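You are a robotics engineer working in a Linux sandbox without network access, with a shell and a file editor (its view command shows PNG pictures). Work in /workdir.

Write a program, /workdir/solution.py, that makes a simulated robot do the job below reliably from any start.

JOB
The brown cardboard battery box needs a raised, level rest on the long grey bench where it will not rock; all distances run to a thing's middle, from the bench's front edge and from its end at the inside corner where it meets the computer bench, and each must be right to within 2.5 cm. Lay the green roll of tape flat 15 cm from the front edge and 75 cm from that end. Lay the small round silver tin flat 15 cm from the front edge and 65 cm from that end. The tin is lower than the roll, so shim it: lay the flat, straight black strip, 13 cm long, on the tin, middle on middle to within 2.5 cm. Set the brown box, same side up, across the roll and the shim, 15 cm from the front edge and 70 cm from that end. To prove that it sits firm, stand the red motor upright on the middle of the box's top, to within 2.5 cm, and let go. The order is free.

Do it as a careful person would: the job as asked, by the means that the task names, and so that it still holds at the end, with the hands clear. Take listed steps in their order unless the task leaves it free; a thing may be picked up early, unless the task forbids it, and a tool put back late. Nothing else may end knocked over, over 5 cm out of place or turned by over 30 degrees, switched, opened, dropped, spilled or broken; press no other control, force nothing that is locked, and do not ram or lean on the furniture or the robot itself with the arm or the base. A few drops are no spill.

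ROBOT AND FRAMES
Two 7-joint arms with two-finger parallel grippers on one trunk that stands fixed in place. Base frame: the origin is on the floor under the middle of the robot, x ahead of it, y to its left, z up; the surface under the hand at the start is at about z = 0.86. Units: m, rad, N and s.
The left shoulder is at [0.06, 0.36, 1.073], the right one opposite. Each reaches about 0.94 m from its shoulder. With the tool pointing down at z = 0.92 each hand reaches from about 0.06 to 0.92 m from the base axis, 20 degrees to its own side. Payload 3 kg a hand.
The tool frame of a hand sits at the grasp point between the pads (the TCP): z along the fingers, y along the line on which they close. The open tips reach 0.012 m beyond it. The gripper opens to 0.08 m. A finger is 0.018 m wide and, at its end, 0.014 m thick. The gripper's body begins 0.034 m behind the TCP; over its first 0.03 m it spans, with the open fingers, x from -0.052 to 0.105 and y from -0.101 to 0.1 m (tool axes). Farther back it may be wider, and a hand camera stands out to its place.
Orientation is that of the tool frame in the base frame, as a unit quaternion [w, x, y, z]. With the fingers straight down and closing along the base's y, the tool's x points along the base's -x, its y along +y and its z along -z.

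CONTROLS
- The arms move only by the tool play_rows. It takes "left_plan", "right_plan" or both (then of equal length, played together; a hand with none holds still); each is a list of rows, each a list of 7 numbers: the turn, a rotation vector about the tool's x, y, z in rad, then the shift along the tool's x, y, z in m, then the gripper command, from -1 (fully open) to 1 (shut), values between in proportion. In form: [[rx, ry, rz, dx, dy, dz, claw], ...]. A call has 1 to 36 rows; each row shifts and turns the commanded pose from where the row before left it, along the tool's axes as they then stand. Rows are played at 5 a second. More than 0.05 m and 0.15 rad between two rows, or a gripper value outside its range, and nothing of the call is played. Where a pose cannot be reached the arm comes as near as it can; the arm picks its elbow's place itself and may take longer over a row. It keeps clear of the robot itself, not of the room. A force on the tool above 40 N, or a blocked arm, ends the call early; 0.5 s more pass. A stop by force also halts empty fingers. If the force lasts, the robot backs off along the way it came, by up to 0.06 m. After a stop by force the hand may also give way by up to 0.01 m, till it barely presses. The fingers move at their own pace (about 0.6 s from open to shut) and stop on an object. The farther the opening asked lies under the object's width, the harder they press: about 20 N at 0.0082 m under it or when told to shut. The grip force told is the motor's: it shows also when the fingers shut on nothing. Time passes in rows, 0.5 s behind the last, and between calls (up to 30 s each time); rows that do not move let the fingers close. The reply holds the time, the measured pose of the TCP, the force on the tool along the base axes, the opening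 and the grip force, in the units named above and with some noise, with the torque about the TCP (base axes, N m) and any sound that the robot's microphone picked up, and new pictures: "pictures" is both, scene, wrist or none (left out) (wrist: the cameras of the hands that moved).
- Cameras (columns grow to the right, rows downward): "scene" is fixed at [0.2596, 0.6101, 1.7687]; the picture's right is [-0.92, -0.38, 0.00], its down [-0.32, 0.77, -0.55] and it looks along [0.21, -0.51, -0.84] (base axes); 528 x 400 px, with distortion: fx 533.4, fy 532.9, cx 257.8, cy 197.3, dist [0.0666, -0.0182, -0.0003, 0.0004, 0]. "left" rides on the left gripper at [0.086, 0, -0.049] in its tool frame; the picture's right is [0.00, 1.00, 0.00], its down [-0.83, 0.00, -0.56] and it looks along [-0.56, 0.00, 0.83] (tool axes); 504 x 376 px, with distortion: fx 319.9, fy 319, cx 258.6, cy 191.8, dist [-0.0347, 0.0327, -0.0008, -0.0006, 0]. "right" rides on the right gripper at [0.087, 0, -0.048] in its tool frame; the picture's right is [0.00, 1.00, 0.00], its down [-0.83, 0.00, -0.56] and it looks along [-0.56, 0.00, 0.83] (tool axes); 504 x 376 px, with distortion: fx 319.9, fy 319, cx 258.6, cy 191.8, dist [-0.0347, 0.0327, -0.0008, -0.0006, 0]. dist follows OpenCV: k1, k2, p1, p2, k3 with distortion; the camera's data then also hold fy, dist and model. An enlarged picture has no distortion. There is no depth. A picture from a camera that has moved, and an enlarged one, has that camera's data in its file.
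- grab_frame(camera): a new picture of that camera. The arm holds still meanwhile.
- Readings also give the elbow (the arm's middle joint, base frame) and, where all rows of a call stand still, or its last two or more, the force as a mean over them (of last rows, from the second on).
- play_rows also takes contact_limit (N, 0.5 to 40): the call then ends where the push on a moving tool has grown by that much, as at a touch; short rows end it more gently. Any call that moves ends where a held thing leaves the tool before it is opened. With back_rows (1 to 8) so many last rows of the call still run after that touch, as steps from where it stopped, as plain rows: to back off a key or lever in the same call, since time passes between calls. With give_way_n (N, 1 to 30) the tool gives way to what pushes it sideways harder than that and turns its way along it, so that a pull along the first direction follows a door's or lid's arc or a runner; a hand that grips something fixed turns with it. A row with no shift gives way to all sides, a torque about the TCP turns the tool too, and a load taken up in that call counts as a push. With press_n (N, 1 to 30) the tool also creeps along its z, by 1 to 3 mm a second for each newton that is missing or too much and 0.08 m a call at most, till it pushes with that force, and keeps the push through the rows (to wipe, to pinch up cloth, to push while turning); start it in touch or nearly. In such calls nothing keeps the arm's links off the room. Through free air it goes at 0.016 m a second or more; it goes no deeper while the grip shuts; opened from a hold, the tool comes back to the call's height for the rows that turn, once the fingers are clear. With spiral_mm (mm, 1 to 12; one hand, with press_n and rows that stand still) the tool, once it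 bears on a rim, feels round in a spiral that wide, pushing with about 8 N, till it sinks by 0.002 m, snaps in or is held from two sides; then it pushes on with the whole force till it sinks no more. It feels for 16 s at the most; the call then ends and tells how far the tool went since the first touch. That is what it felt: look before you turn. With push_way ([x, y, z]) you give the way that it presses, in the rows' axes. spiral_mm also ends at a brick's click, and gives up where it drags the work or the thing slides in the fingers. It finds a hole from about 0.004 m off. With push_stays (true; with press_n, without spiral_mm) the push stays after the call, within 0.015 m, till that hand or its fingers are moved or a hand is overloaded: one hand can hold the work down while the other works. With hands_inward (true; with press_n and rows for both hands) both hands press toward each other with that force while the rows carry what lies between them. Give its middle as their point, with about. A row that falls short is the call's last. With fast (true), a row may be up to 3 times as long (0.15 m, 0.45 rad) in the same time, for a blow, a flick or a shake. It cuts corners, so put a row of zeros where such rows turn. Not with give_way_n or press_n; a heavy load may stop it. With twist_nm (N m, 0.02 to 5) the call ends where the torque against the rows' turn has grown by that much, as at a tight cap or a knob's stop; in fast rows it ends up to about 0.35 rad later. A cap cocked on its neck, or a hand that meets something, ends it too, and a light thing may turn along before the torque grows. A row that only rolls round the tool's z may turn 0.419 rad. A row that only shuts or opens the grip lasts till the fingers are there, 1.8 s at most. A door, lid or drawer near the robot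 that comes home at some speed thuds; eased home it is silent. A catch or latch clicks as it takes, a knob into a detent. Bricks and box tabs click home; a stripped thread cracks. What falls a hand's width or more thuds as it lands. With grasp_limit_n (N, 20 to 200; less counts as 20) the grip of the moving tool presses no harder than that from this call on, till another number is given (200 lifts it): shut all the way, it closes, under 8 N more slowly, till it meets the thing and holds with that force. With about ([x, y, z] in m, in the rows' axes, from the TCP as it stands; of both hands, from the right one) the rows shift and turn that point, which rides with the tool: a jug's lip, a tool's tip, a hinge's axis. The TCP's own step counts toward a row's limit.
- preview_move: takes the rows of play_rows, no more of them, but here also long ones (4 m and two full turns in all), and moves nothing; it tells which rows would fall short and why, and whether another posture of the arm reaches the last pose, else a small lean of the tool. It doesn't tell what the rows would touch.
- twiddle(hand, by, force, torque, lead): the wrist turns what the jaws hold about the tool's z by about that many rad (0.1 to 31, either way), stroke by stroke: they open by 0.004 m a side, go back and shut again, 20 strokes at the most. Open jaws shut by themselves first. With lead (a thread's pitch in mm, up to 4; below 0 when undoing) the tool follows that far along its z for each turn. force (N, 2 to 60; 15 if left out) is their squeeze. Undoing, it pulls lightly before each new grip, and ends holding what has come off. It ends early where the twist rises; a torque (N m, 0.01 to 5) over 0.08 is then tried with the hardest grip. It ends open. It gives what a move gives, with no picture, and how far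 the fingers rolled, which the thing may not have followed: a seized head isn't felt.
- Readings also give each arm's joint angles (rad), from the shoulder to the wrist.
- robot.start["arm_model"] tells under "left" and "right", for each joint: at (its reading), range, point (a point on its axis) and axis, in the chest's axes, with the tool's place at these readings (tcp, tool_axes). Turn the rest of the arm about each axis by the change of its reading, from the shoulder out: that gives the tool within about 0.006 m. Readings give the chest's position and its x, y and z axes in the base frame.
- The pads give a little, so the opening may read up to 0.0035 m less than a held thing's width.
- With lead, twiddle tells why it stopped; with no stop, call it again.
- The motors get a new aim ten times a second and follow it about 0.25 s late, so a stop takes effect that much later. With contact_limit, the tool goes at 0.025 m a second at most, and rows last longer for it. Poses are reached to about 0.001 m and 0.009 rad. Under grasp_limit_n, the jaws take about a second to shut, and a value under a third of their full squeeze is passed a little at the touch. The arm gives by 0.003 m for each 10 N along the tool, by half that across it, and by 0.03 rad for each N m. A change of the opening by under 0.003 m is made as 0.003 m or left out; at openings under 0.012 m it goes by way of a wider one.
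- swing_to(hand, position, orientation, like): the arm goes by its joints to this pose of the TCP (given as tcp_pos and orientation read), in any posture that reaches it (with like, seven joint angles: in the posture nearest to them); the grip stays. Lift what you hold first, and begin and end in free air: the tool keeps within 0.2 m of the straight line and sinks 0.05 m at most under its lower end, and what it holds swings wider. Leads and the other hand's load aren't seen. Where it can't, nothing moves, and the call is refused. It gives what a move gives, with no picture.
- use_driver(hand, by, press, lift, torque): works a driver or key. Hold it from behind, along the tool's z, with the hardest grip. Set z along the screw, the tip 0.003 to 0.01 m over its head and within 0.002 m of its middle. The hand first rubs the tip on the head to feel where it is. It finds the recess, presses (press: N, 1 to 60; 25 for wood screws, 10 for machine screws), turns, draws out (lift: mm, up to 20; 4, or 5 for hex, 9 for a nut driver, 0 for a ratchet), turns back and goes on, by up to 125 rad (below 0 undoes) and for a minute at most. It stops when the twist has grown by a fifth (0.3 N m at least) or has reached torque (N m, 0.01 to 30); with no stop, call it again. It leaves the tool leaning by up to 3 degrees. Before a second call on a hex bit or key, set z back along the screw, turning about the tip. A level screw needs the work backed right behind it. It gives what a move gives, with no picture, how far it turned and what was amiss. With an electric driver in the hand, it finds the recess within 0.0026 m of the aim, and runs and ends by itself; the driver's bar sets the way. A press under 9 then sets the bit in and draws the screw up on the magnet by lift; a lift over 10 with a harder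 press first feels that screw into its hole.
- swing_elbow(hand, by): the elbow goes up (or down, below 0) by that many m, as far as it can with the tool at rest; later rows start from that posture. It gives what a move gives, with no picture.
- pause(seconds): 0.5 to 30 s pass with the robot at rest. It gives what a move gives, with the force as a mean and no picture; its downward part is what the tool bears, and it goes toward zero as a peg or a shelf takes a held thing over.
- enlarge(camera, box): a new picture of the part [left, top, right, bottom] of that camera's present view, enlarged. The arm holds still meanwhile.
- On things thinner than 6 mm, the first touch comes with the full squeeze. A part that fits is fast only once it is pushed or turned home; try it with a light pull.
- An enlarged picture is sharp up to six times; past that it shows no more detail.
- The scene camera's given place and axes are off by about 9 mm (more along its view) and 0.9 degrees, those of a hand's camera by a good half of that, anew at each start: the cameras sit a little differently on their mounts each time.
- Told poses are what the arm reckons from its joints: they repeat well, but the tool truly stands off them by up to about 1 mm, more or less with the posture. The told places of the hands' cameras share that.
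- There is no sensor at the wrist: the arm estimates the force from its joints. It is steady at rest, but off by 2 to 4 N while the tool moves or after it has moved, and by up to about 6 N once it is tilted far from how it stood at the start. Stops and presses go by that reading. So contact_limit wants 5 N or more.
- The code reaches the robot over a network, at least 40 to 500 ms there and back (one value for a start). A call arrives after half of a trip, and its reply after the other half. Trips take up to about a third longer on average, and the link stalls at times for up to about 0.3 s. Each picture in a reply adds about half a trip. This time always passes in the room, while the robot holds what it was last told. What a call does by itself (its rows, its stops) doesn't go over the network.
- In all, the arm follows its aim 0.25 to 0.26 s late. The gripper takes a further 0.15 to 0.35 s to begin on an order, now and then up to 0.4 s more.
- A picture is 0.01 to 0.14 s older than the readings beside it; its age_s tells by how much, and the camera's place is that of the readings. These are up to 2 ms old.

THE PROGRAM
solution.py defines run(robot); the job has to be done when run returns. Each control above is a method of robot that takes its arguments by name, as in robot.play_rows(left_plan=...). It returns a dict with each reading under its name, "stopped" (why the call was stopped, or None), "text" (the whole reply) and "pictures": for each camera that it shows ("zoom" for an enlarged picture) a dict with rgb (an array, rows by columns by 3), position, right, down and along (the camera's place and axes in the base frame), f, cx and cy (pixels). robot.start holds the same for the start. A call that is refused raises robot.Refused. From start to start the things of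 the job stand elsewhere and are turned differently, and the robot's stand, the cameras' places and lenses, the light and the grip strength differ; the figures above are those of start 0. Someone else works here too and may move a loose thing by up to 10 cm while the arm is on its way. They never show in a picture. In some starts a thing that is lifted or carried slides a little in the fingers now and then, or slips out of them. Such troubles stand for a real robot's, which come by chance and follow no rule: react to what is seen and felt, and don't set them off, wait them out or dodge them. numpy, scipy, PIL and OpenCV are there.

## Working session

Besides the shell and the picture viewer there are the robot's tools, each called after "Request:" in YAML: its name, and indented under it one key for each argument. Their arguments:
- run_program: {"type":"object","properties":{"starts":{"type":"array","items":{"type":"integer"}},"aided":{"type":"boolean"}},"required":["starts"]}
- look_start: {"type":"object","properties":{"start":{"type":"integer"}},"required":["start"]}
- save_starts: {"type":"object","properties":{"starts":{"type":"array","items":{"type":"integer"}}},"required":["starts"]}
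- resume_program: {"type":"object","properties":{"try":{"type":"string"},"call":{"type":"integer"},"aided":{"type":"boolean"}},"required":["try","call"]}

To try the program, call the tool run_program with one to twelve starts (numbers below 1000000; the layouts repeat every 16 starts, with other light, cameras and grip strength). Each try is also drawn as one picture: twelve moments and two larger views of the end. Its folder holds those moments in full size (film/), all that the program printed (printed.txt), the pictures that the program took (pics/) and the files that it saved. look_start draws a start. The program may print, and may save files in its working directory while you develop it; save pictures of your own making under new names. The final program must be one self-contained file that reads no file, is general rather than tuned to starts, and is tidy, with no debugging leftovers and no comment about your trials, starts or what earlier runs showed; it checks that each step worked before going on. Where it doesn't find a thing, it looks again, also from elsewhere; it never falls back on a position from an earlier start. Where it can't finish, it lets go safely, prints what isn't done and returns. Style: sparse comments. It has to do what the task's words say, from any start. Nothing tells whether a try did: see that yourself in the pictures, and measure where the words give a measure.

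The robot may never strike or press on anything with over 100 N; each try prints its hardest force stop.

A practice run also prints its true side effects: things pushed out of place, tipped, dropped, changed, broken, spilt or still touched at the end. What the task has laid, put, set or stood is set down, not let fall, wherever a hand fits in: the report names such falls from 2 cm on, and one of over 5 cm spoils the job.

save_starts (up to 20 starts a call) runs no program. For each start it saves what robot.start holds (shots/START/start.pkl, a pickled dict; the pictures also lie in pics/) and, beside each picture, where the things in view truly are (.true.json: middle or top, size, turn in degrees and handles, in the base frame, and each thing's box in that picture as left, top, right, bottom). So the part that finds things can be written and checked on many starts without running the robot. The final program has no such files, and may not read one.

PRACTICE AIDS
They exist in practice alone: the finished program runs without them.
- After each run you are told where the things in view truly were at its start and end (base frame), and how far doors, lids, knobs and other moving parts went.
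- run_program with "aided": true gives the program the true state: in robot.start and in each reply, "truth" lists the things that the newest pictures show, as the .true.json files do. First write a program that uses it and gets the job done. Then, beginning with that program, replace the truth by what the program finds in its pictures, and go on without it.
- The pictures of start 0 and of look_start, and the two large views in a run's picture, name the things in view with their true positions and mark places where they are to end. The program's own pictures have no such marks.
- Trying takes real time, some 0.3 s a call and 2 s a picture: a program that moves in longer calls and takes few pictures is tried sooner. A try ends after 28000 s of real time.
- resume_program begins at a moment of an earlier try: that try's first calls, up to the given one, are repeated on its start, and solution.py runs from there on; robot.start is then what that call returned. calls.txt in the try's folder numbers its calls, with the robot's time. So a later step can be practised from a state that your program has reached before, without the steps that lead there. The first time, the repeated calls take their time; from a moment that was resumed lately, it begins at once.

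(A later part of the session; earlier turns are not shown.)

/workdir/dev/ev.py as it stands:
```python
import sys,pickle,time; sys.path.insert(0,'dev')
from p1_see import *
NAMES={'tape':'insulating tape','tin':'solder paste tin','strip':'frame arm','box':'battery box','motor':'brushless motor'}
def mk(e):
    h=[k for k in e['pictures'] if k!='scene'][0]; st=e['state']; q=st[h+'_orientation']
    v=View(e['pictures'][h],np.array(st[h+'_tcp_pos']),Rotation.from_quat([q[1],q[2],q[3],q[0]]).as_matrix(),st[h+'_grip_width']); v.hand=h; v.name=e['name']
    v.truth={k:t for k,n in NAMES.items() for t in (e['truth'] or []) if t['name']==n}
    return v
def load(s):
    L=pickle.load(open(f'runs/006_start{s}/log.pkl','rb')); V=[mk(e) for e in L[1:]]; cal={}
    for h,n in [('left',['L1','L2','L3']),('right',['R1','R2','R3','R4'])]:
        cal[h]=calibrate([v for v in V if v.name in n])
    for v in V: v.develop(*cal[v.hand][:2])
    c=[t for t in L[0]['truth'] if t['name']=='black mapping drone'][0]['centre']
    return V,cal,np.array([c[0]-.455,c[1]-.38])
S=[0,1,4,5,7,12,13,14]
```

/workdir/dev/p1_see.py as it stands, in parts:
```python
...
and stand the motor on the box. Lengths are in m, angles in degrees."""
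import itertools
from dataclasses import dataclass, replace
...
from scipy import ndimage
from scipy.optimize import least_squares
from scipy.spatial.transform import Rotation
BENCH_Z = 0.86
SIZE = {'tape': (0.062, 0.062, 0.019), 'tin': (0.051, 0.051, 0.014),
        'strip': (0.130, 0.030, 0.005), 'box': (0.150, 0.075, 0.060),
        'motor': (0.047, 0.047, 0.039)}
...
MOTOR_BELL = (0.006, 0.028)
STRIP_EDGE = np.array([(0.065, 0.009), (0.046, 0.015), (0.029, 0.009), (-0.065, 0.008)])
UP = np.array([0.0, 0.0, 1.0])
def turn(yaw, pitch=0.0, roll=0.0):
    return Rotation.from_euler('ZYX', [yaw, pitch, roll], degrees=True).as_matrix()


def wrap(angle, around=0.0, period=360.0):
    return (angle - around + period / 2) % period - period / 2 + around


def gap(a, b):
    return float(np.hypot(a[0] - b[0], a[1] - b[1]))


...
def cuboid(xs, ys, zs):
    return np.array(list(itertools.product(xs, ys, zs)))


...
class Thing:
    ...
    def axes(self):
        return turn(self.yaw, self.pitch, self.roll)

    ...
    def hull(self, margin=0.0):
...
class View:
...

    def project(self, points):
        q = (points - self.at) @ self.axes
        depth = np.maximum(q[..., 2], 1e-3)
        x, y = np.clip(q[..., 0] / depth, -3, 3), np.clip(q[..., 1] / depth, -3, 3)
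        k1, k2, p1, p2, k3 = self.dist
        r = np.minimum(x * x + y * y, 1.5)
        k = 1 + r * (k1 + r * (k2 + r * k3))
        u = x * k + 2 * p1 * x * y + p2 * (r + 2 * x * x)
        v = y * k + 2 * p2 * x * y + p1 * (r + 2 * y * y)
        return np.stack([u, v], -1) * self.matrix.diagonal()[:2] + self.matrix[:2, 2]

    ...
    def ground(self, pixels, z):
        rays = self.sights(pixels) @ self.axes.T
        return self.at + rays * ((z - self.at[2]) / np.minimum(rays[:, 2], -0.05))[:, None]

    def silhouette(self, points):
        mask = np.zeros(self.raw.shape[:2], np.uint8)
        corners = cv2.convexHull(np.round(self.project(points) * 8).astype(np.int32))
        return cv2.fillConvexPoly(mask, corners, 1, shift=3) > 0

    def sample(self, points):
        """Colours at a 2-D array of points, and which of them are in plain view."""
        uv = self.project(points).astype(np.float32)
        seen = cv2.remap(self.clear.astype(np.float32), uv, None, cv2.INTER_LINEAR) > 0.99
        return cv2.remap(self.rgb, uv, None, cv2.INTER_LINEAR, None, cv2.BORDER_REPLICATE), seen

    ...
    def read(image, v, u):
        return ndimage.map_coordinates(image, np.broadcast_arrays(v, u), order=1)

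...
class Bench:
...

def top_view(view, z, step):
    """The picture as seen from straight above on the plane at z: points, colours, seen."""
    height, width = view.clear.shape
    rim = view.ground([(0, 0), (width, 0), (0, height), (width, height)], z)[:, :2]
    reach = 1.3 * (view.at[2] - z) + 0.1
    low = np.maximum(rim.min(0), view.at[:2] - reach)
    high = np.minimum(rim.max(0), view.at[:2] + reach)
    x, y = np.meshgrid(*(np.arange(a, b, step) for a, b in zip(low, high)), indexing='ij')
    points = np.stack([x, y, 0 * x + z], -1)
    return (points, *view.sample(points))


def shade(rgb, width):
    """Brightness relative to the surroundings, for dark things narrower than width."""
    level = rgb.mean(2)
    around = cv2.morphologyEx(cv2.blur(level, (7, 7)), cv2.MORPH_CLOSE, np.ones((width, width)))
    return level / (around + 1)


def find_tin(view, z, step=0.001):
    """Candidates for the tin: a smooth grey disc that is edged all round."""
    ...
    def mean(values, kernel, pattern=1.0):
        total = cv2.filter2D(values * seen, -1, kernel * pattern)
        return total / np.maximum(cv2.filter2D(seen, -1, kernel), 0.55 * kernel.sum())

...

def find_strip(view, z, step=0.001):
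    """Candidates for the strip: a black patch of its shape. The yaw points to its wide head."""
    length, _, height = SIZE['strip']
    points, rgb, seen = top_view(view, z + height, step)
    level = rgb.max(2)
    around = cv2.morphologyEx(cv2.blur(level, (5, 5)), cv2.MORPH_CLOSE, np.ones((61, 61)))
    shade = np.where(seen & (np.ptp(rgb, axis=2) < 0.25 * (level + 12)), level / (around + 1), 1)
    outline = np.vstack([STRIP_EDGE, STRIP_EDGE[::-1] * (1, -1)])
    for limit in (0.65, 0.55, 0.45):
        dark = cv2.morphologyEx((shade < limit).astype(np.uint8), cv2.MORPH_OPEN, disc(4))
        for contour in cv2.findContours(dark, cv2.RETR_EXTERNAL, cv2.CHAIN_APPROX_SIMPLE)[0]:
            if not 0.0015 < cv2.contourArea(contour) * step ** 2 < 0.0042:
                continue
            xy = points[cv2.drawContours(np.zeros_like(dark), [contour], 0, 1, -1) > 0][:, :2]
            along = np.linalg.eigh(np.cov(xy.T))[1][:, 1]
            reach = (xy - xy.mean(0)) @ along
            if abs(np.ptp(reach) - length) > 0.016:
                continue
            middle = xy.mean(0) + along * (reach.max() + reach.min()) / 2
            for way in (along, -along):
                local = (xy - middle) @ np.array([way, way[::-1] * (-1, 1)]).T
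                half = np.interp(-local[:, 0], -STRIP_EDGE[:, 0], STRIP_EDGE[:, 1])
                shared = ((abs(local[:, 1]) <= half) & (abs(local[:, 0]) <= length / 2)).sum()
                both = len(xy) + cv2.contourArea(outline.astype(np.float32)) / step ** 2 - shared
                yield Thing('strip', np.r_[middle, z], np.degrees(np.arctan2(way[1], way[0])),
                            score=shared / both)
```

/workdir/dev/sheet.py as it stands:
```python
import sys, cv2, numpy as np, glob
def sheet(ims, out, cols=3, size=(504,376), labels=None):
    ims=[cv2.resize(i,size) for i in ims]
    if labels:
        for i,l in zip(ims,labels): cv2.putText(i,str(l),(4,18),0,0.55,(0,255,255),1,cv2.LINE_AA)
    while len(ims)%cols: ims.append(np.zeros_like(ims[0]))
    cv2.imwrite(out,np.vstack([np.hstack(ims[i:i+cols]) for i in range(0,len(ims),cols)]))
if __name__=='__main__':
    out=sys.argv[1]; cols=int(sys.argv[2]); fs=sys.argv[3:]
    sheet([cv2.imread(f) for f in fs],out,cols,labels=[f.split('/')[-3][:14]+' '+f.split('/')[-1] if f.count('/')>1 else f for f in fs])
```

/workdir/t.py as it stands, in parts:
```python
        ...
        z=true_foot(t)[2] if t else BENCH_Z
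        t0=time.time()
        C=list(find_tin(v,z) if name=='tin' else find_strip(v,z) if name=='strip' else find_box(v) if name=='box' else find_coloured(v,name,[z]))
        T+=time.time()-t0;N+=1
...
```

```bash
cd /workdir && python - <<'EOF'
s=open('dev/p1_see.py').read()
a=s.index('def shade'); b=s.index('def find_strip')
new='''def find_tin(view, z, cover=None, step=0.001):
    """Candidates for the tin: a smooth disc, as grey as the bench, that is edged all round."""
    radius, height = SIZE['tin'][0] / 2 / step - 1.3, SIZE['tin'][2]
    if cover:
        view = view.without(cover.hull(0.001))
    points, rgb, seen = top_view(view, z + height, step)
    level = cv2.GaussianBlur(np.log(rgb.mean(2) + 4), (0, 0), 0.8)
    slope = (cv2.Sobel(level, cv2.CV_32F, 1, 0) + 1j * cv2.Sobel(level, cv2.CV_32F, 0, 1)) / 8
    seen = ndimage.binary_erosion(seen, iterations=2)
    edge = slope ** 2 / (abs(slope) ** 2 + 0.012 ** 2) * seen
    spoke = np.arange(-32, 33) + 1j * np.arange(-32, 33)[:, None] + 1e-9
    ring = np.exp(-((abs(spoke) - radius) / 2) ** 2)
    ring = ring / ring.sum() * (spoke / abs(spoke)) ** 2
    vote = cv2.filter2D(edge.real, -1, ring.real) + cv2.filter2D(edge.imag, -1, ring.imag)
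    spokes = np.exp(2j * np.pi * np.arange(48) / 48)[:, None]
    for i, j in np.argwhere((vote == ndimage.maximum_filter(vote, 11)) & (vote > 0.15)):
        polar = spokes * np.arange(40)
        at = [i + polar.imag, j + polar.real]
        shown = ndimage.map_coordinates(seen, at, order=0)
        whole = shown[:, 21:28].all(1)
        if whole.mean() < 0.5 or shown[:, :19].mean() < 0.25 or not shown[:, 34:].any():
            continue
        slant = ndimage.map_coordinates(slope, at, order=1) / spokes
        rim = np.percentile((abs(slant.real) - abs(slant.imag))[whole, 21:28].max(1), 20)
        rough = abs(slant[:, 5:19][shown[:, 5:19]]).mean()
        grey = ndimage.map_coordinates(level, at, order=1)
        face, around = (np.median(grey[:, r][shown[:, r]]) for r in (slice(0, 19), slice(34, 40)))
        if rim > 0 and -0.45 < face - around < 0.25:
            yield Thing('tin', points[i, j] - height * UP,
                        score=float(vote[i, j] / whole.mean() * rim / (rim + rough + 0.002)))


'''
s=s[:a]+new+s[b:]
s=s.replace('''    def project(self, points):''','''    def without(self, points):
        """The same view with whatever these points span masked out."""
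        view = copy.copy(self)
        view.clear = self.clear & ~self.silhouette(points)
        return view

    def project(self, points):''').replace('import itertools','import copy\nimport itertools')
open('dev/p1_see.py','w').write(s)
t=open('t.py').read()
t=t.replace("find_tin(v,z)","find_tin(v,z,cov)").replace("        t0=time.time()\n","        t0=time.time(); st=v.truth.get('strip'); cov=Thing('strip',np.r_[st['centre'][:2],st['foot_top_z'][0]],st['yaw']) if st and st['centre'][2]>0.87 else None\n")
open('t.py','w').write(t)
EOF
python t.py tin
```

```text
0 L2:0.45(-9,2) R3:0.62(-4,-3) R4:0.48(-3,-2) tap.ne:0.49(-1,2) tap.pl:0.46(-4,0) tin.ne:0.57(-1,-3) tin.ho:0.64(1,0) tin.ne:0.72(-2,-2) tin.ho:0.67(-0,-0) tin.pl:0.64(-3,-2) str.pl:MISS R5:MISS box.pl:MISS F0.27 mot.pl:MISS R6:MISS
1 L1: F0.34 R3:0.47(-4,1) R4:0.51(-3,2) tap.ne:0.59(-2,1) tap.pl:0.53(-2,0) tin.ne:0.61(-2,-1) tin.ho:0.47(1,-1) tin.pl:0.62(-2,-1) F0.26 str.pl:MISS F0.26 R5:MISS box.ho: F0.26 box.pl:MISS mot.pl:MISS R6:MISS
4 L1:0.29(-2,16) L2:0.53(-3,1) L3:0.36(4,15) R3:0.55(-2,-3) R4:0.44(-3,-0) F0.21 tap.ne:0.46(2,1) tap.ho: F0.24 tap.pl:0.44(-2,0) tin.ne:0.62(-1,-2) tin.ho:0.58(0,-1) tin.pl:0.61(-1,-1) str.pl:MISS R5:MISS F0.38 box.pl:MISS mot.pl:MISS R6:MISS
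5 R3:0.57(-4,3) F0.28 R4:0.58(1,1) F0.31 tap.ne:0.68(2,-4) F0.20 tap.pl:0.61(-3,3) tin.ne:0.70(-1,1) tin.ho:0.49(2,-2) tin.ne:0.68(0,1) F0.22 tin.ho:0.33(2,-0) tin.pl:0.71(-0,0) F0.27 str.pl:MISS F0.28 R5:MISS box.ne:MISS F0.24 box.pl:MISS mot.pl:MISS R6:MISS
7 R3:0.49(0,3) R4:0.53(-0,-4) tap.ne:0.60(-1,-3) tap.ne:0.57(-0,-3) tap.ho:0.26(-14,12) tap.pl:0.47(-1,-3) tin.ne:0.63(0,3) tin.ho:0.27(-2,-1) tin.pl:0.65(-2,3) F0.23 str.pl:MISS F0.29 R5:MISS box.pl:MISS mot.pl:MISS R6:MISS
12 R3:0.41(-3,-3) R4:0.53(-4,1) tap.ne:0.51(-0,2) tap.pl:0.49(-3,-0) tin.ne:0.59(-0,-1) tin.ho:0.53(-0,-2) tin.pl:0.67(-2,-1) str.pl:MISS R5: F0.21 box.ho: F0.22 box.pl:MISS mot.pl:MISS R6:MISS
13 L2:0.49(-5,2) F0.24 R3:0.50(-4,-2) R4:0.57(-3,1) tap.ne:0.59(-2,2) tap.pl:0.54(-4,-1) tin.ne:0.56(-2,-2) tin.ho:0.45(-0,-1) tin.pl:0.60(-3,-1) str.pl:MISS box.ho: F0.31 box.pl:MISS mot.pl:MISS R6:MISS
14 L2: F0.42 R3:0.22(-12,-2) R4:0.43(2,3) tap.ne:0.49(-1,-1) tap.ho:0.46(-1,1) tap.ne:0.43(-1,0) tap.ne:0.35(-1,0) tap.ho: F0.27 tap.pl:0.49(-1,-1) tin.ne:0.58(-0,-2) tin.ho:0.48(-1,-1) tin.pl:0.60(-2,-1) str.pl:MISS box.pl:MISS mot.pl:MISS R6:MISS
0.13260401297952526
```

```bash
cd /workdir && python - <<'EOF'
s=open('dev/p1_see.py').read()
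s=s.replace('''    if cover:
        view = view.without(cover.hull(0.001))
''','''    if strip:
        waist = cuboid((-0.065, 0.065), (-0.01, 0.01), (0, SIZE['strip'][2]))
        view = view.without(strip.foot + waist @ strip.axes.T)
''').replace('def find_tin(view, z, cover=None','def find_tin(view, z, strip=None').replace('whole.mean() < 0.5 or shown[:, :19].mean() < 0.25','whole.mean() < 0.45 or shown[:, :19].mean() < 0.15')
open('dev/p1_see.py','w').write(s)
EOF
python t.py tin | grep -o "str.pl:[^ ]*\|R5:[^ ]*" | tr '\n' ' '; echo;  for n in strip motor box; do echo $n; python t.py $n; done
```

```text
str.pl:0.31(1,9) R5:MISS str.pl:0.54(1,-8) R5:MISS str.pl:MISS R5:MISS str.pl:MISS R5:MISS str.pl:0.53(-0,-8) R5:0.28(3,-12) str.pl:0.41(-4,7) R5: str.pl:MISS str.pl:0.20(-5,5) 
strip
0 L2:0.74(-0,11 1°) F0.84 L3:0.90(-1,5 -1°) F0.42 R4:0.91(2,-2 -0°) tap.pl:0.91(0,-2 -0°) str.ne:0.92(2,-1 0°) str.ho:0.94(1,-3 0°) str.pl:0.90(-0,-1 -0°) R5:0.76(-4,-5 -3°) box.ne: F0.82 box.ho: F0.51 box.pl:MISS L4: F0.65 mot.ne: F0.77 mot.pl:MISS R6:MISS
1 L1: F0.47 L2:MISS R1: F0.81 R3:0.91(2,-3 0°) R4:0.91(1,-1 -0°) tap.pl:0.92(2,-1 0°) str.ne:0.94(2,-0 0°) F0.62 str.ho:0.88(3,-4 -0°) str.pl:0.88(1,-0 0°) R5:0.81(1,-3 -0°) box.ho: F0.60 box.pl:MISS L4: F0.67 mot.pl:MISS R6:MISS F0.27
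4 L2:0.91(2,-1 -0°) L3:0.90(2,1 -0°) F0.48 R2: F0.64 R3:0.80(2,-12 0°) R4:0.90(3,-2 -0°) tap.pl:0.89(2,-1 -0°) str.ne:0.91(1,-1 0°) F0.57 str.ho:0.82(3,-7 -2°) str.pl:0.91(1,-0 -0°) R5:0.79(0,-5 -2°) box.ne: F0.80 box.ho: F0.66 box.pl:MISS L4: F0.43 mot.pl:MISS R6:MISS
5 L3: F0.61 R3:0.91(-4,-4 1°) R4:0.92(-3,0 1°) F0.62 tap.pl:0.90(-3,-2 1°) str.ne:0.91(1,-1 1°) str.ho:0.90(2,-2 0°) str.pl:0.87(-1,-1 1°) R5:0.79(-6,-1 -0°) box.ho: F0.85 box.lo: F0.64 box.pl:MISS L4: F0.42 mot.pl:MISS R6:MISS F0.30
7 L1: F0.71 L2: F0.60 R3:0.91(1,-1 -0°) R4:0.91(1,-0 -0°) tap.pl:0.90(0,-1 -0°) str.ne:0.92(0,-2 0°) str.ho:0.88(1,-9 0°) str.pl:0.86(0,0 -0°) R5:0.77(0,-3 -1°) box.ho: F0.47 box.pl:MISS mot.ne: F0.74 mot.pl:MISS R6:MISS F0.63
12 L1: F0.22 L2:MISS L3:MISS R1: F0.67 R2: F0.23 R3:0.92(1,-2 0°) R4:0.93(1,-1 -0°) F0.48 tap.pl:0.91(1,-2 0°) str.ne:0.90(1,-1 0°) str.ho:0.84(3,-6 -1°) str.pl:0.83(-0,-1 0°) R5:0.76(-1,-4 0°) box.ho: F0.63 box.pl:MISS mot.ne: F0.72 mot.pl:MISS R6:MISS
13 L1:MISS L2:0.89(0,-0 -0°) L3:0.92(1,0 -1°) F0.75 R3:0.91(-0,-3 0°) R4:0.93(0,-2 -0°) F0.46 tap.pl:0.89(-0,-1 -0°) str.ne:0.90(-0,-0 0°) str.ho:0.83(2,-9 0°) str.pl:0.91(-0,-1 0°) R5: F0.67 box.pl:MISS L4: F0.78 mot.pl:MISS R6:MISS F0.26
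14 L1: F0.65 L2:MISS F0.73 L3:MISS F0.43 R1: F0.61 R3:0.91(1,-1 0°) F0.40 R4:0.89(2,-0 0°) tap.pl:0.90(1,-1 -0°) str.ne:0.90(2,-0 0°) str.ho:0.86(3,-3 1°) str.pl:0.88(1,-1 -0°) box.ne: F0.63 box.ho: F0.54 box.pl:MISS L4: F0.76 mot.ne: F0.64 mot.pl:MISS F0.71 R6:MISS F0.26
0.0918828349247157
motor
0 L3: F0.22 R2:0.92(-1,-0) R3:0.87(-1,-2) R4:0.86(-1,1) tin.ne:0.83(0,3) tin.ne:0.84(0,3) tin.pl:0.83(-1,-0) str.pl:0.84(-0,-1) R5:0.83(-2,-5) box.ne: F0.28 box.pl:0.85(1,-6) mot.ne:0.91(-1,-1) mot.ho:0.85(1,-0) mot.pl:0.90(-1,-1) R6:0.83(1,-2)
1 L2: F0.38 R3:0.83(-2,-1) tin.ne:0.83(1,3) tin.pl:0.82(2,-1) str.pl:0.83(2,-1) R5:0.81(-3,-3) box.ne: F0.26 box.ho: F0.61 mot.ne:0.89(-1,-0) mot.ho:0.86(2,-0) mot.pl:0.88(1,1) R6:0.79(1,-0)
4 R3:0.85(-0,-2) R4:0.86(0,0) tin.ne:0.84(-0,3) tin.pl:0.84(1,-1) str.pl:0.84(2,-1) R5:0.86(1,-0) box.ne: F0.24 box.pl:0.81(2,-1) mot.ne:0.90(-0,-0) mot.ho:0.87(2,-0) mot.pl:0.90(-1,-1) R6:0.81(-2,-0)
5 L1: F0.73 L2: F0.40 R1:0.91(-6,9) R2:0.90(-9,4) R3:0.83(0,3) tin.ne:0.84(2,1) tin.ne:0.85(1,3) tin.pl:0.84(2,2) str.pl:0.83(1,2) R5:0.83(-7,3) box.ne: F0.26 box.ho: F0.55 box.lo:0.79(0,-1) box.ne:0.86(-0,-3) box.pl:0.84(1,-4) mot.ne:0.91(-2,-0) mot.ho:0.88(2,-1) mot.pl:0.92(-1,-1) R6:0.83(-2,-0)
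7 L1: F0.26 R2:0.79(-4,-6) R3:0.84(-3,1) R4:0.78(-2,4) tap.ne:0.87(-1,-2) tin.ne:0.82(-1,4) tin.pl:0.81(-2,-1) str.pl:0.82(-0,0) R5:0.81(-3,-3) box.ne: F0.24 box.ho: F0.62 box.pl:0.89(1,-2) mot.ne:0.87(-1,1) mot.ho:0.86(1,1) mot.pl:0.87(-1,1) R6:0.79(-1,1)
12 L1: F0.40 L2: F0.48 L3: F0.34 R3:0.83(-3,-0) tin.ne:0.83(-1,4) tin.pl:0.82(1,-1) str.pl:0.83(1,-1) R5:0.93(2,1) box.ne: F0.23 box.ho: F0.63 L4: F0.22 mot.ne:0.90(-1,-0) mot.ho:0.86(1,0) mot.pl:0.88(-0,1) R6:0.81(-0,1)
13 L1: F0.34 R3:0.82(-0,1) R4:0.82(-3,1) tin.ne:0.83(-1,3) tin.pl:0.82(-0,-1) str.pl:0.83(0,-1) R5:0.91(1,1) box.ne: F0.20 mot.ne:0.87(-2,-0) mot.ho:0.86(1,0) mot.pl:0.88(-2,0) R6:0.81(-1,1)
14 L1: F0.41 L2: F0.44 L3: F0.36 R3:0.85(-1,-0) R4:0.90(2,-3) tin.ne:0.85(-0,2) tin.pl:0.85(2,-1) str.pl:0.85(2,-1) R5:0.91(5,2) box.ne: F0.25 box.ho: F0.58 box.pl:0.84(1,-2) L4: F0.24 mot.ne:0.92(-0,-0) mot.ho:0.89(1,-0) mot.pl:0.91(0,-0) R6:0.82(1,2)
0.02197760622078013
box
0 L1:0.95(0,1,9 -0°) F0.29 L2:0.99(-1,-2,7 -2°) L3:0.97(1,0,10 -1°) F0.29 box.ne:0.98(-0,1,4 -1°) F0.32 box.ho:0.98(0,0,1 -1°) F0.74 box.pl:0.97(1,-2,0 -1°) F0.32 mot.ne:0.83(-7,9,-60 -3°) F0.79 mot.pl:0.98(0,-1,-1 -0°) F0.37 R6:0.98(1,0,-4 -0°) F0.27
1 L1:0.97(-4,1,6 0°) F0.26 L2:0.97(-3,-3,5 -0°) L3:0.97(-5,-0,11 0°) F0.39 tap.ho: F0.25 str.ne: F0.89 box.ne:0.98(-2,-1,4 -0°) F0.30 box.ho:0.98(0,-0,1 -0°) F0.48 box.pl:0.98(-0,-1,0 -0°) F0.33 mot.ne:0.85(0,0,-1 0°) F0.79 mot.pl:0.98(1,0,-0 -0°) F0.36 R6:0.98(1,2,-4 0°) F0.28
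4 L1:0.96(-1,0,8 -0°) F0.34 L2:0.98(-1,-3,3 -2°) L3:0.98(0,-2,10 -0°) str.ne: F0.78 box.ne:0.98(-1,-1,5 -0°) F0.32 box.ho:0.99(1,-0,1 0°) F0.66 box.pl:0.98(1,0,1 -0°) F0.35 L4:0.98(1,2,4 0°) mot.ne:0.84(-9,16,-85 -3°) F0.80 mot.pl:0.98(1,-1,1 0°) F0.38 R6:0.98(-0,1,-3 0°) F0.34
5 L1:0.85(-3,2,5 -1°) F0.66 L2:0.98(-3,-2,5 -1°) F0.37 L3:0.96(-3,0,7 0°) F0.32 tap.ho: F0.26 tin.ne: F0.49 str.ne: F0.88 box.ne:0.97(-1,0,4 -0°) F0.30 box.ho:0.99(-0,1,1 -0°) F0.64 box.lo:0.98(1,1,-1 0°) F0.26 box.ne:0.99(1,0,0 -0°) F0.29 box.ho:0.99(1,0,0 0°) F0.64 box.pl:0.97(1,-1,0 -0°) F0.36 mot.ne:0.82(-13,7,-64 -2°) F0.78 mot.pl:0.98(-2,-1,2 1°) F0.37 R6:0.98(-2,-0,-2 1°) F0.28
7 L1:0.85(-0,5,8 -0°) F0.57 L2:0.97(-3,-1,5 -1°) F0.25 L3:0.97(0,3,8 -0°) tap.ne: F0.47 tap.ho: F0.88 tap.ne: F0.40 str.ne: F0.73 box.ne:0.97(-0,0,4 0°) box.ho:0.99(1,0,0 0°) F0.68 box.pl:0.98(0,-0,-0 -0°) F0.37 mot.ne: F0.78 mot.pl:0.98(-2,0,-2 -1°) F0.37 R6:0.98(-2,4,-5 -0°) F0.28
12 L1:0.90(-9,6,18 1°) F0.37 L2:0.97(-5,-5,3 -1°) F0.65 L3:0.98(-7,0,15 -0°) F0.38 tap.ho: F0.44 str.ne: F0.66 box.ne:0.98(-2,-2,3 -0°) box.ho:0.98(-0,-1,1 0°) F0.68 box.pl:0.98(-1,-1,-1 -0°) F0.32 mot.ne:0.82(0,0,-2 1°) F0.77 mot.pl:0.97(-0,0,-1 -0°) F0.35 R6:0.97(-1,4,-5 -0°) F0.28
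13 L1:0.96(-9,0,13 0°) F0.27 L2:0.98(-2,-1,1 -2°) F0.94 L3:0.97(-4,-2,8 -0°) F0.30 str.ne: F0.89 box.ne:0.97(-1,-1,3 -0°) F0.30 box.ho:0.99(-0,-1,-0 -0°) F0.64 box.pl:0.98(0,0,-1 -0°) F0.33 mot.ne:0.76(-6,15,-63 -2°) F0.74 mot.pl:0.97(-0,1,0 -0°) F0.37 R6:0.98(-1,3,-4 -0°) F0.34
14 L1:0.95(-6,1,9 0°) F0.29 L2:0.98(1,3,-8 -3°) F0.91 L3:0.97(-4,-1,9 -0°) F0.45 box.ne:0.97(-2,0,4 -0°) F0.30 box.ho:0.98(1,0,1 -0°) F0.68 box.pl:0.97(1,-1,-0 -0°) mot.ne:0.87(0,-1,3 1°) F0.74 mot.pl:0.97(0,-1,2 0°) F0.36 R6:0.98(1,0,-0 1°) F0.28
0.04151822591611477
```

```bash
cd /workdir && cat > t2.py <<'EOF'
import sys; sys.path.insert(0,'dev')
from ev import *
from sheet import sheet
D=pickle.load(open('/tmp/D.pkl','rb'))
ims=[];lab=[]
def crop(v,c,yaw,z):
    x,y=np.meshgrid(np.arange(-0.09,0.09,0.0005),np.arange(-0.04,0.04,0.0005))
    rgb,seen=v.sample(np.array([c[0],c[1],z])+np.stack([x,y,0*x],-1)@turn(yaw).T)
    im=np.clip(rgb*110/np.median(rgb),0,255).astype(np.uint8)[...,::-1].copy(); im[~seen]//=2
    o=np.vstack([STRIP_EDGE, STRIP_EDGE[::-1] * (1, -1)])
    for p in o: cv2.circle(im,(int(180+p[0]*2000),int(80+p[1]*2000)),1,(0,0,255),-1)
    return im
for s in [0,4,7,13]:
    V=D[s][0]
    for nm in ['R4','frame arm near','frame arm hover','frame arm placed']:
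        v=[v for v in V if v.name==nm][-1]; t=v.truth['strip']
        ims.append(crop(v,t['centre'],wrap(t['yaw'],-130,180),t['foot_top_z'][1])); lab.append(f'{s} {nm[-5:]}')
for s in S:
    for v in D[s][0]:
        t=v.truth.get('strip')
        if v.name.split()[-1] in('lifted','over'): continue
        C=sorted([c for c in find_strip(v,BENCH_Z) if not(t and gap(c.foot,t['centre'])<0.03)],key=lambda c:-c.score)
        if C and C[0].score>0.72: ims.append(crop(v,C[0].foot,C[0].yaw,0.865)); lab.append(f'{s} {v.name[-9:]} {C[0].score:.2f}')
sheet(ims,'v.png',4,(360,160),lab)
EOF
python t2.py
```

```text
(no output)
```

View /workdir/v.png

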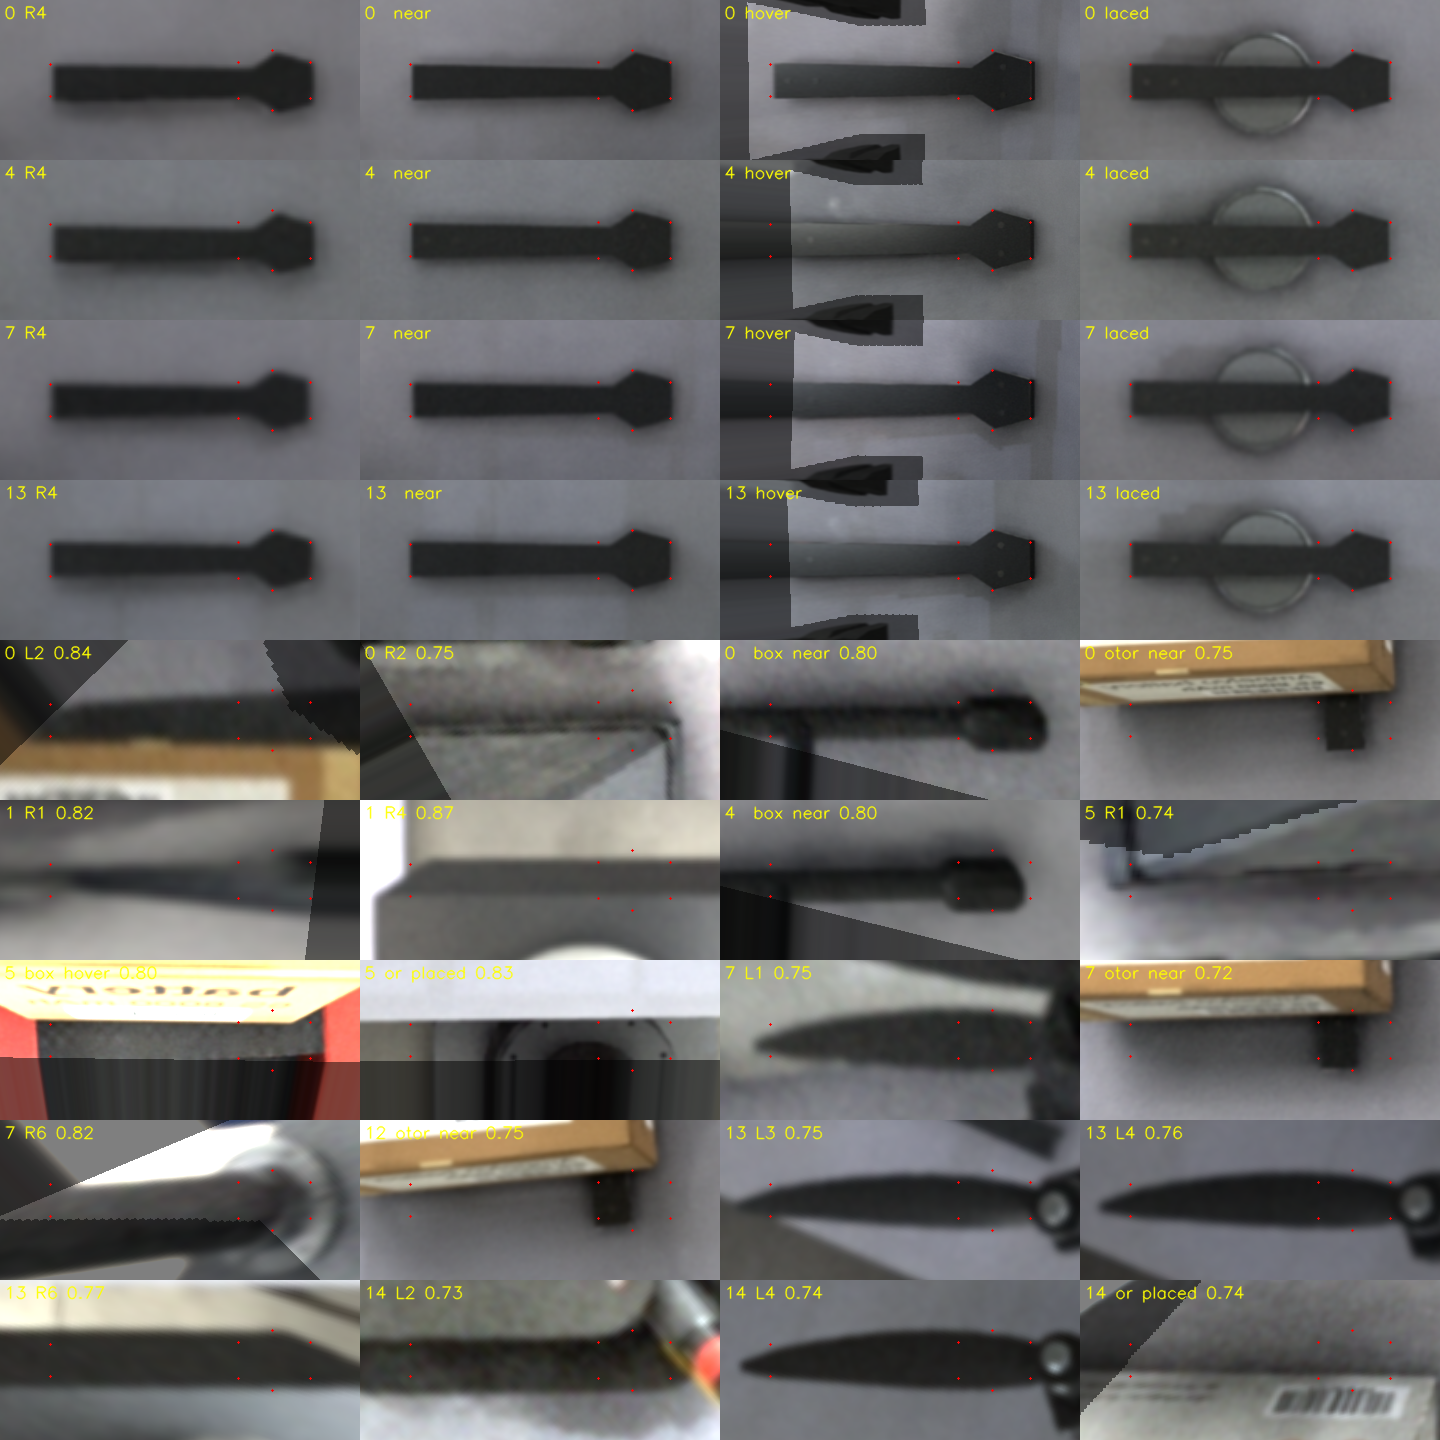

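```bash
cd /workdir && python - <<'EOF'
s=open('dev/p1_see.py').read()
a=s.index('def top_view')
new='''class TopView:
    """A picture as seen from straight above on the plane at z; places are complex numbers."""

    def __init__(self, view, z, step):
        height, width = view.clear.shape
        rim = view.ground([(0, 0), (width, 0), (0, height), (width, height)], z)[:, :2]
        reach = 1.3 * (view.at[2] - z) + 0.1
        low = np.maximum(rim.min(0), view.at[:2] - reach)
        high = np.minimum(rim.max(0), view.at[:2] + reach)
        x, y = np.meshgrid(*(np.arange(a, b, step) for a, b in zip(low, high)), indexing='ij')
        rgb, seen = view.sample(np.stack([x, y, 0 * x + z], -1))
        self.step, self.places = step, x + 1j * y
        self.seen = ndimage.binary_erosion(seen, iterations=2)
        self.level = cv2.GaussianBlur(np.log(rgb.mean(2) + 4), (0, 0), 0.8)
        along_x, along_y = np.gradient(self.level, step * 1000)
        self.slope = (along_x + 1j * along_y) * self.seen

    def read(self, field, places, order=1):
        at = (places - self.places[0, 0]) / self.step
        return ndimage.map_coordinates(field, [at.real, at.imag], order=order)

    def match(self, field, spots, weights):
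        """How well a field agrees with a pattern of weighted spots laid around each place."""
        half = int(abs(spots).max() / self.step) + 2
        kernel = np.zeros((2 * half + 1,) * 2, complex)
        at = np.round(spots / self.step) + half * (1 + 1j)
        np.add.at(kernel, (at.real.astype(int), at.imag.astype(int)), weights / len(spots))
        return sum(cv2.filter2D(part(field).astype(np.float32), -1, part(kernel).astype(np.float32),
                                borderType=cv2.BORDER_CONSTANT) for part in (np.real, np.imag))


def summits(vote, least, most=12):
    tops = np.argwhere((vote == ndimage.maximum_filter(vote, 11)) & (vote > least))
    return sorted(map(tuple, tops), key=lambda at: -vote[at])[:most]


def find_tin(view, z, strip=None):
    """Candidates for the tin: a smooth disc, as grey as the bench, that is edged all round."""
    radius, height = SIZE['tin'][0] / 2, SIZE['tin'][2]
    if strip:
        shaft = cuboid((-0.065, 0.065), (-0.01, 0.01), (0, SIZE['strip'][2]))
        view = view.without(strip.foot + shaft @ strip.axes.T)
    top = TopView(view, z + height, 0.001)
    spokes = np.exp(2j * np.pi * np.arange(96) / 96)
    edge = top.slope ** 2 / (abs(top.slope) ** 2 + 0.012 ** 2)
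    ring = np.outer(radius + np.array([-3, -2, -1.5, -1, 0]) / 1000, spokes).ravel()
    vote = top.match(edge, ring, (ring / abs(ring)) ** 2)
    for at in summits(vote, 0.15, 40):
        polar = top.places[at] + np.outer(spokes, np.arange(40) / 1000)
        shown = top.read(top.seen, polar, 0)
        whole = shown[:, 21:28].all(1)
        if whole.mean() < 0.4 or shown[:, :19].mean() < 0.12 or not shown[:, 34:].any():
            continue
        slant, level = top.read(top.slope, polar) / spokes[:, None], top.read(top.level, polar)
        rim = np.percentile((abs(slant.real) - abs(slant.imag))[whole, 21:28].max(1), 20)
        rough = np.median(abs(slant[:, :19][shown[:, :19]]))
        face, around = (np.median(level[:, r][shown[:, r]]) for r in (slice(19), slice(34, 40)))
        if rim > 0 and -0.45 < face - around < 0.25:
            foot = np.array([top.places[at].real, top.places[at].imag, z])
            yield Thing('tin', foot, score=vote[at] / whole.mean() * rim / (rim + rough + 0.002))


def find_strip(view, z):
    """Candidates for the strip: a dark shape with its outline. The yaw points to its wide head."""
    corners = np.r_[STRIP_EDGE, STRIP_EDGE[::-1].conj()]
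    sides = np.roll(corners, -1) - corners
    counts = np.ceil(abs(sides) / 0.002).astype(int)
    spots = np.concatenate([a + side * (np.arange(n) + 0.5) / n for a, side, n in zip(corners, sides, counts)])
    normals = np.repeat(-1j * sides / abs(sides), counts)
    head = spots.real > STRIP_EDGE[2].real - 0.01
    top = TopView(view, z + SIZE['strip'][2], 0.002)
    edge = top.slope / (abs(top.slope) + 0.025)
    ways = np.exp(2j * np.pi * np.arange(72) / 72)
    votes = np.array([top.match(edge, spots * way, normals * way) for way in ways])

    def agreement(x):
        way = np.exp(1j * x[2] / 60)
        places = complex(*x[:2]) / 1000 + spots * way
        return (top.read(edge, places) / (normals * way)).real, top.read(top.seen, places, 0)

    for at in summits(votes.max(0), 0.3, 5):
        place = top.places[at] * 1000
        x = np.array([place.real, place.imag, np.angle(ways[votes[(..., *at)].argmax()]) * 60])
        x = minimize(lambda p: -agreement(p)[0].mean(), x, method='Nelder-Mead',
                     options={'initial_simplex': x + 2 * np.eye(4, 3), 'xatol': 0.1}).x
        fit, seen = agreement(x)
        score = min(fit[part].sum() / max(seen[part].sum(), 0.6 * part.sum()) for part in (head, ~head))
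        yield Thing('strip', np.r_[x[:2] / 1000, z], np.degrees(x[2] / 60), score=score)
'''
s=s[:a]+new
s=s.replace("STRIP_EDGE = np.array([(0.065, 0.009), (0.046, 0.015), (0.029, 0.009), (-0.065, 0.008)])","STRIP_EDGE = np.array([0.065 + 0.009j, 0.048 + 0.0148j, 0.036 + 0.007j, -0.065 + 0.0085j])")
s=s.replace("import least_squares","import least_squares, minimize")
open('dev/p1_see.py','w').write(s)
t=open('t.py').read()
t=t.replace("Thing('strip',np.r_[st['centre'][:2],st['foot_top_z'][0]],st['yaw'])","Thing('strip',np.r_[st['centre'][:2],st['foot_top_z'][0]],st['yaw'])")
open('t.py','w').write(t)
EOF
python t.py strip;  python t.py tin
```

```text
0 L1: F0.61 L2:0.52(-1,5 -0°) F0.53 L3:0.81(-1,6 -1°) F0.72 R1: F0.58 R3:0.82(1,-5 0°) F0.49 R4:0.84(1,-2 -0°) F0.41 tap.pl:0.84(0,-2 -0°) F0.22 tin.pl:0.29(-1,-3 0°) F0.34 str.ne:0.83(1,-1 0°) F0.34 str.ho:0.81(1,-1 0°) str.pl:0.76(1,-1 -1°) R5:0.65(0,-5 -2°) F0.39 box.ne: F0.62 box.ho: F0.47 box.pl:MISS F0.33 L4: F0.72 mot.ne: F0.47 mot.pl:MISS F0.27 R6:0.56(2,-5 -0°) F0.44
1 L1: F0.66 L2:0.63(1,-2 -0°) F0.60 L3: F0.68 R1: F0.56 R3:0.80(1,-1 0°) R4:0.81(1,-1 -0°) tap.ho: F0.23 tap.pl:0.83(1,-1 -0°) F0.21 tin.pl:0.27(1,-3 -1°) F0.32 str.ne:0.82(1,-0 0°) str.ho:0.80(1,-2 -0°) str.pl:0.75(2,-0 1°) F0.28 R5:0.66(1,-3 -1°) box.ne: F0.64 box.ho: F0.53 box.pl:MISS F0.48 L4: F0.61 mot.ne: F0.55 mot.pl:MISS F0.38 R6:0.52(2,-2 -1°)
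4 L1: F0.70 L2:0.82(1,-0 -0°) F0.61 L3:0.80(2,1 -0°) F0.68 R1: F0.61 R3:0.78(2,-4 0°) F0.42 R4:0.80(2,-2 0°) tap.pl:0.81(1,-1 0°) F0.22 tin.pl:0.16(2,-3 -2°) F0.32 str.ne:0.81(1,-1 -0°) str.ho:0.68(2,-2 -3°) str.pl:0.72(1,-1 -0°) F0.41 R5:0.67(1,-4 -0°) F0.47 box.ne: F0.65 box.ho: F0.48 box.pl:MISS F0.35 L4: F0.72 mot.ne: F0.52 mot.pl:MISS F0.43 R6:0.54(1,-2 -0°) F0.48
5 L1: F0.71 L2: F0.70 R1: F0.53 R2: F0.42 R3:0.84(-4,-4 1°) R4:0.84(-3,0 1°) tap.ho: F0.30 tap.pl:0.85(-4,-1 1°) tin.pl:0.28(-5,-3 0°) F0.23 str.ne:0.85(1,0 1°) F0.24 str.ho:0.80(1,0 1°) str.pl:0.78(-1,-2 1°) F0.27 R5:0.69(-5,-1 -1°) F0.41 box.ne: F0.69 box.ho: F0.55 box.lo: F0.57 box.lo: F0.47 box.ne:0.62(7,2 -1°) F0.40 box.ho: F0.40 box.pl:MISS F0.36 mot.ne: F0.58 mot.pl:MISS F0.30 R6:0.56(2,-2 1°) F0.49
7 L1: F0.69 L2: F0.69 L3: F0.72 R1: F0.56 R2: F0.39 R3:0.82(1,0 -0°) F0.42 R4:0.82(0,0 -0°) F0.67 tap.ho: F0.36 tap.pl:0.85(-0,-0 -0°) F0.20 tin.pl:0.07(-1,-2 -0°) F0.34 str.ne:0.84(-0,-1 0°) F0.33 str.ho:0.82(0,-2 -1°) str.pl:0.77(0,1 -0°) F0.29 R5:0.70(-1,-2 -1°) F0.39 box.ne: F0.71 box.ho: F0.35 box.pl:MISS F0.48 L4: F0.69 mot.ne: F0.57 mot.pl:MISS F0.41 R6:0.55(0,-1 -1°) F0.50
12 L1: F0.69 L2:0.52(-2,-2 1°) F0.55 L3:MISS F0.68 R1: F0.51 R3:0.80(0,-1 0°) F0.60 R4:0.81(0,-0 0°) tap.pl:0.82(1,-0 0°) F0.25 tin.pl:0.30(1,-3 -1°) F0.26 str.ne:0.81(1,-0 -0°) F0.27 str.ho:0.68(1,-1 -1°) str.pl:0.68(1,-0 0°) F0.31 R5:0.56(0,-4 2°) F0.40 box.ne: F0.68 box.ho: F0.52 box.pl:MISS F0.44 L4: F0.65 mot.ne: F0.54 mot.pl:MISS F0.43 R6:0.56(1,-1 -1°) F0.37
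13 L1:MISS L2:0.82(-0,0 -0°) F0.62 L3:0.80(0,1 -0°) F0.68 R1: F0.55 R2: F0.55 R3:0.81(-1,-2 0°) R4:0.82(-0,-0 0°) tap.ne: F0.38 tap.pl:0.83(-0,-1 0°) F0.23 tin.pl:0.32(0,-3 -1°) F0.40 str.ne:0.83(-0,0 0°) str.ho:0.74(1,-3 -1°) str.pl:0.75(0,0 0°) F0.31 R5: F0.42 box.ne: F0.71 box.ho: F0.49 box.pl:MISS F0.49 L4: F0.69 mot.ne: F0.56 mot.pl:MISS F0.43 R6:0.51(-1,-1 -2°) F0.43
14 L1: F0.54 L2:0.63(1,-1 -0°) F0.60 L3:MISS F0.67 R1: F0.49 R3:0.82(1,0 0°) R4:0.83(1,0 0°) tap.ho: F0.45 tap.ne: F0.38 tap.ho: F0.33 tap.pl:0.84(-0,-1 0°) F0.22 tin.ne: F0.27 tin.ho: F0.31 tin.pl:0.30(-0,-2 0°) F0.28 str.ne:0.82(2,0 -0°) F0.35 str.ho:0.77(2,-2 0°) str.pl:0.75(1,-1 -0°) F0.32 box.ne: F0.65 box.ho: F0.41 box.pl:MISS F0.48 L4: F0.59 mot.ne: F0.47 mot.pl:MISS F0.42 R6:0.52(2,-2 -0°) F0.46
0.6787949087463807
0 L2:0.48(-9,2) R3:0.66(-3,-4) R4:0.51(-2,-2) F0.20 tap.ne:0.53(-1,2) tap.ho: F0.32 tap.pl:0.51(-4,-1) tin.ne:0.61(-0,-3) tin.ho:0.68(1,-1) tin.ne:0.75(-1,-2) tin.ho:0.70(-0,1) tin.pl:0.67(-3,-1) str.pl:0.60(-1,-7) R5:MISS box.pl:MISS F0.31 mot.ne: F0.23 mot.pl:MISS R6:0.19(-1,-14)
1 L1: F0.41 L2: F0.21 L3: F0.29 R3:0.53(-4,-0) F0.28 R4:0.54(-4,-0) F0.29 tap.ne:0.61(-1,1) tap.pl:0.56(-2,-1) tin.ne:0.65(-2,-1) tin.ho:0.56(2,-1) tin.pl:0.66(-0,-1) F0.41 str.ne: F0.25 str.pl:0.58(0,-8) F0.42 R5:0.43(-1,-12) box.ho: F0.34 box.pl:MISS mot.pl:MISS R6:0.11(-1,-16)
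4 L1:0.58(-2,4) L2:0.56(-2,2) L3:0.51(3,17) R3:0.58(-3,-3) R4:0.46(-3,-0) F0.26 tap.ne:0.50(2,1) tap.pl:0.43(-0,-3) tin.ne:0.65(1,-2) tin.ho:0.62(0,-1) tin.pl:0.65(0,-1) str.pl:0.49(-2,-9) R5:MISS F0.48 box.pl:MISS mot.pl:MISS R6:0.19(-4,-13)
5 L1: F0.24 R3:0.60(-5,3) F0.43 R4:0.65(1,1) F0.46 tap.ne:0.71(2,-4) F0.33 tap.pl:0.64(-3,3) F0.35 tin.ne:0.72(-1,1) tin.ho:0.55(2,-2) tin.ne:0.72(0,1) F0.37 tin.ho:0.37(2,-0) tin.pl:0.76(-0,0) F0.47 str.ho: F0.26 str.pl:0.51(-1,-9) F0.45 R5:0.37(-4,-11) box.ne:0.43(-0,12) F0.43 box.pl:MISS mot.ne: F0.24 mot.pl:MISS R6:0.20(-2,-15)
7 L2: F0.62 R3:0.55(0,3) F0.20 R4:0.58(-0,-4) tap.ne:0.65(0,-4) tap.ne:0.60(-1,-3) tap.ho:0.35(-14,12) tap.pl:0.50(-1,-4) tin.ne:0.68(0,2) tin.ho:0.31(-1,-2) tin.pl:0.69(-1,3) F0.44 str.ne: F0.77 str.pl:0.55(1,-8) F0.45 R5:0.33(3,-13) box.pl:MISS F0.32 L4: F0.38 mot.pl:MISS R6:0.43(-0,-4)
12 R3:0.45(-4,-3) R4:0.60(-4,1) tap.ne:0.54(1,2) tap.pl:0.53(-2,-1) tin.ne:0.62(1,-1) tin.ho:0.60(-0,-2) tin.pl:0.71(-1,-1) str.pl:0.47(-2,8) R5:0.48(-3,-9) box.ho: F0.24 box.pl:MISS mot.pl:MISS R6:MISS
13 L2:0.53(-5,2) F0.36 R2: F0.21 R3:0.57(-4,-2) F0.28 R4:0.60(-3,1) F0.25 tap.ne:0.60(-1,2) tap.pl:0.56(-3,-2) tin.ne:0.59(-0,1) tin.ho:0.53(-0,0) tin.pl:0.63(-3,-1) str.ne: F0.22 str.pl:0.54(-1,-8) box.ho: F0.37 box.pl:MISS mot.ne:0.08(10,-17) F0.24 mot.pl:MISS R6:0.09(-4,-16)
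14 L2: F0.48 L3: F0.25 R3:0.45(-9,4) R4:0.47(3,4) tap.ne:0.51(0,-1) tap.ho:0.52(-0,1) tap.ne:0.42(1,-1) tap.ne:0.40(0,0) tap.ho: F0.32 tap.pl:0.51(-1,-1) tin.ne:0.63(-0,-2) tin.ho:0.57(-1,-1) tin.pl:0.63(-1,-2) str.pl:0.57(1,-8) box.pl:MISS F0.43 mot.pl:MISS R6:MISS
0.10968872876924889
```

```bash
cd /workdir && cat > t2.py <<'EOF'
import sys; sys.path.insert(0,'dev')
from ev import *
from sheet import sheet
D=pickle.load(open('/tmp/D.pkl','rb'))
ims=[];lab=[]
def crop(v,c,yaw,z):
    x,y=np.meshgrid(np.arange(-0.09,0.09,0.001),np.arange(-0.05,0.05,0.001))
    rgb,seen=v.sample(np.array([c[0],c[1],z])+np.stack([x,y,0*x],-1)@turn(yaw).T)
    im=np.clip(rgb*110/np.median(rgb),0,255).astype(np.uint8)[...,::-1].copy(); im[~seen]//=2
    return im
for s in [1,5,7,14]:
    o=D[s][2]
    for v in D[s][0]:
        if v.name.split()[-1] in('lifted','over'): continue
        for nm,f,th in (('tin',find_tin,0.36),('strip',find_strip,0.62)):
            t=v.truth.get(nm)
            if nm=='strip' and (s not in(5,7) or not(v.name[0]=='L' or v.name in('R4','battery box near'))): continue
            C=sorted([c for c in f(v,BENCH_Z) if 0.2<c.foot[0]-o[0]<0.68 and not(t and gap(c.foot,t['centre'])<0.03)],key=lambda c:-c.score)
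            if C and C[0].score>th: ims.append(crop(v,C[0].foot,C[0].yaw,0.87)); lab.append(f'{nm} {s} {v.name[-6:]} {C[0].score:.2f}')
sheet(ims,'v.png',5,(270,150),lab)
EOF
python t2.py
```

```text
(no output)
```

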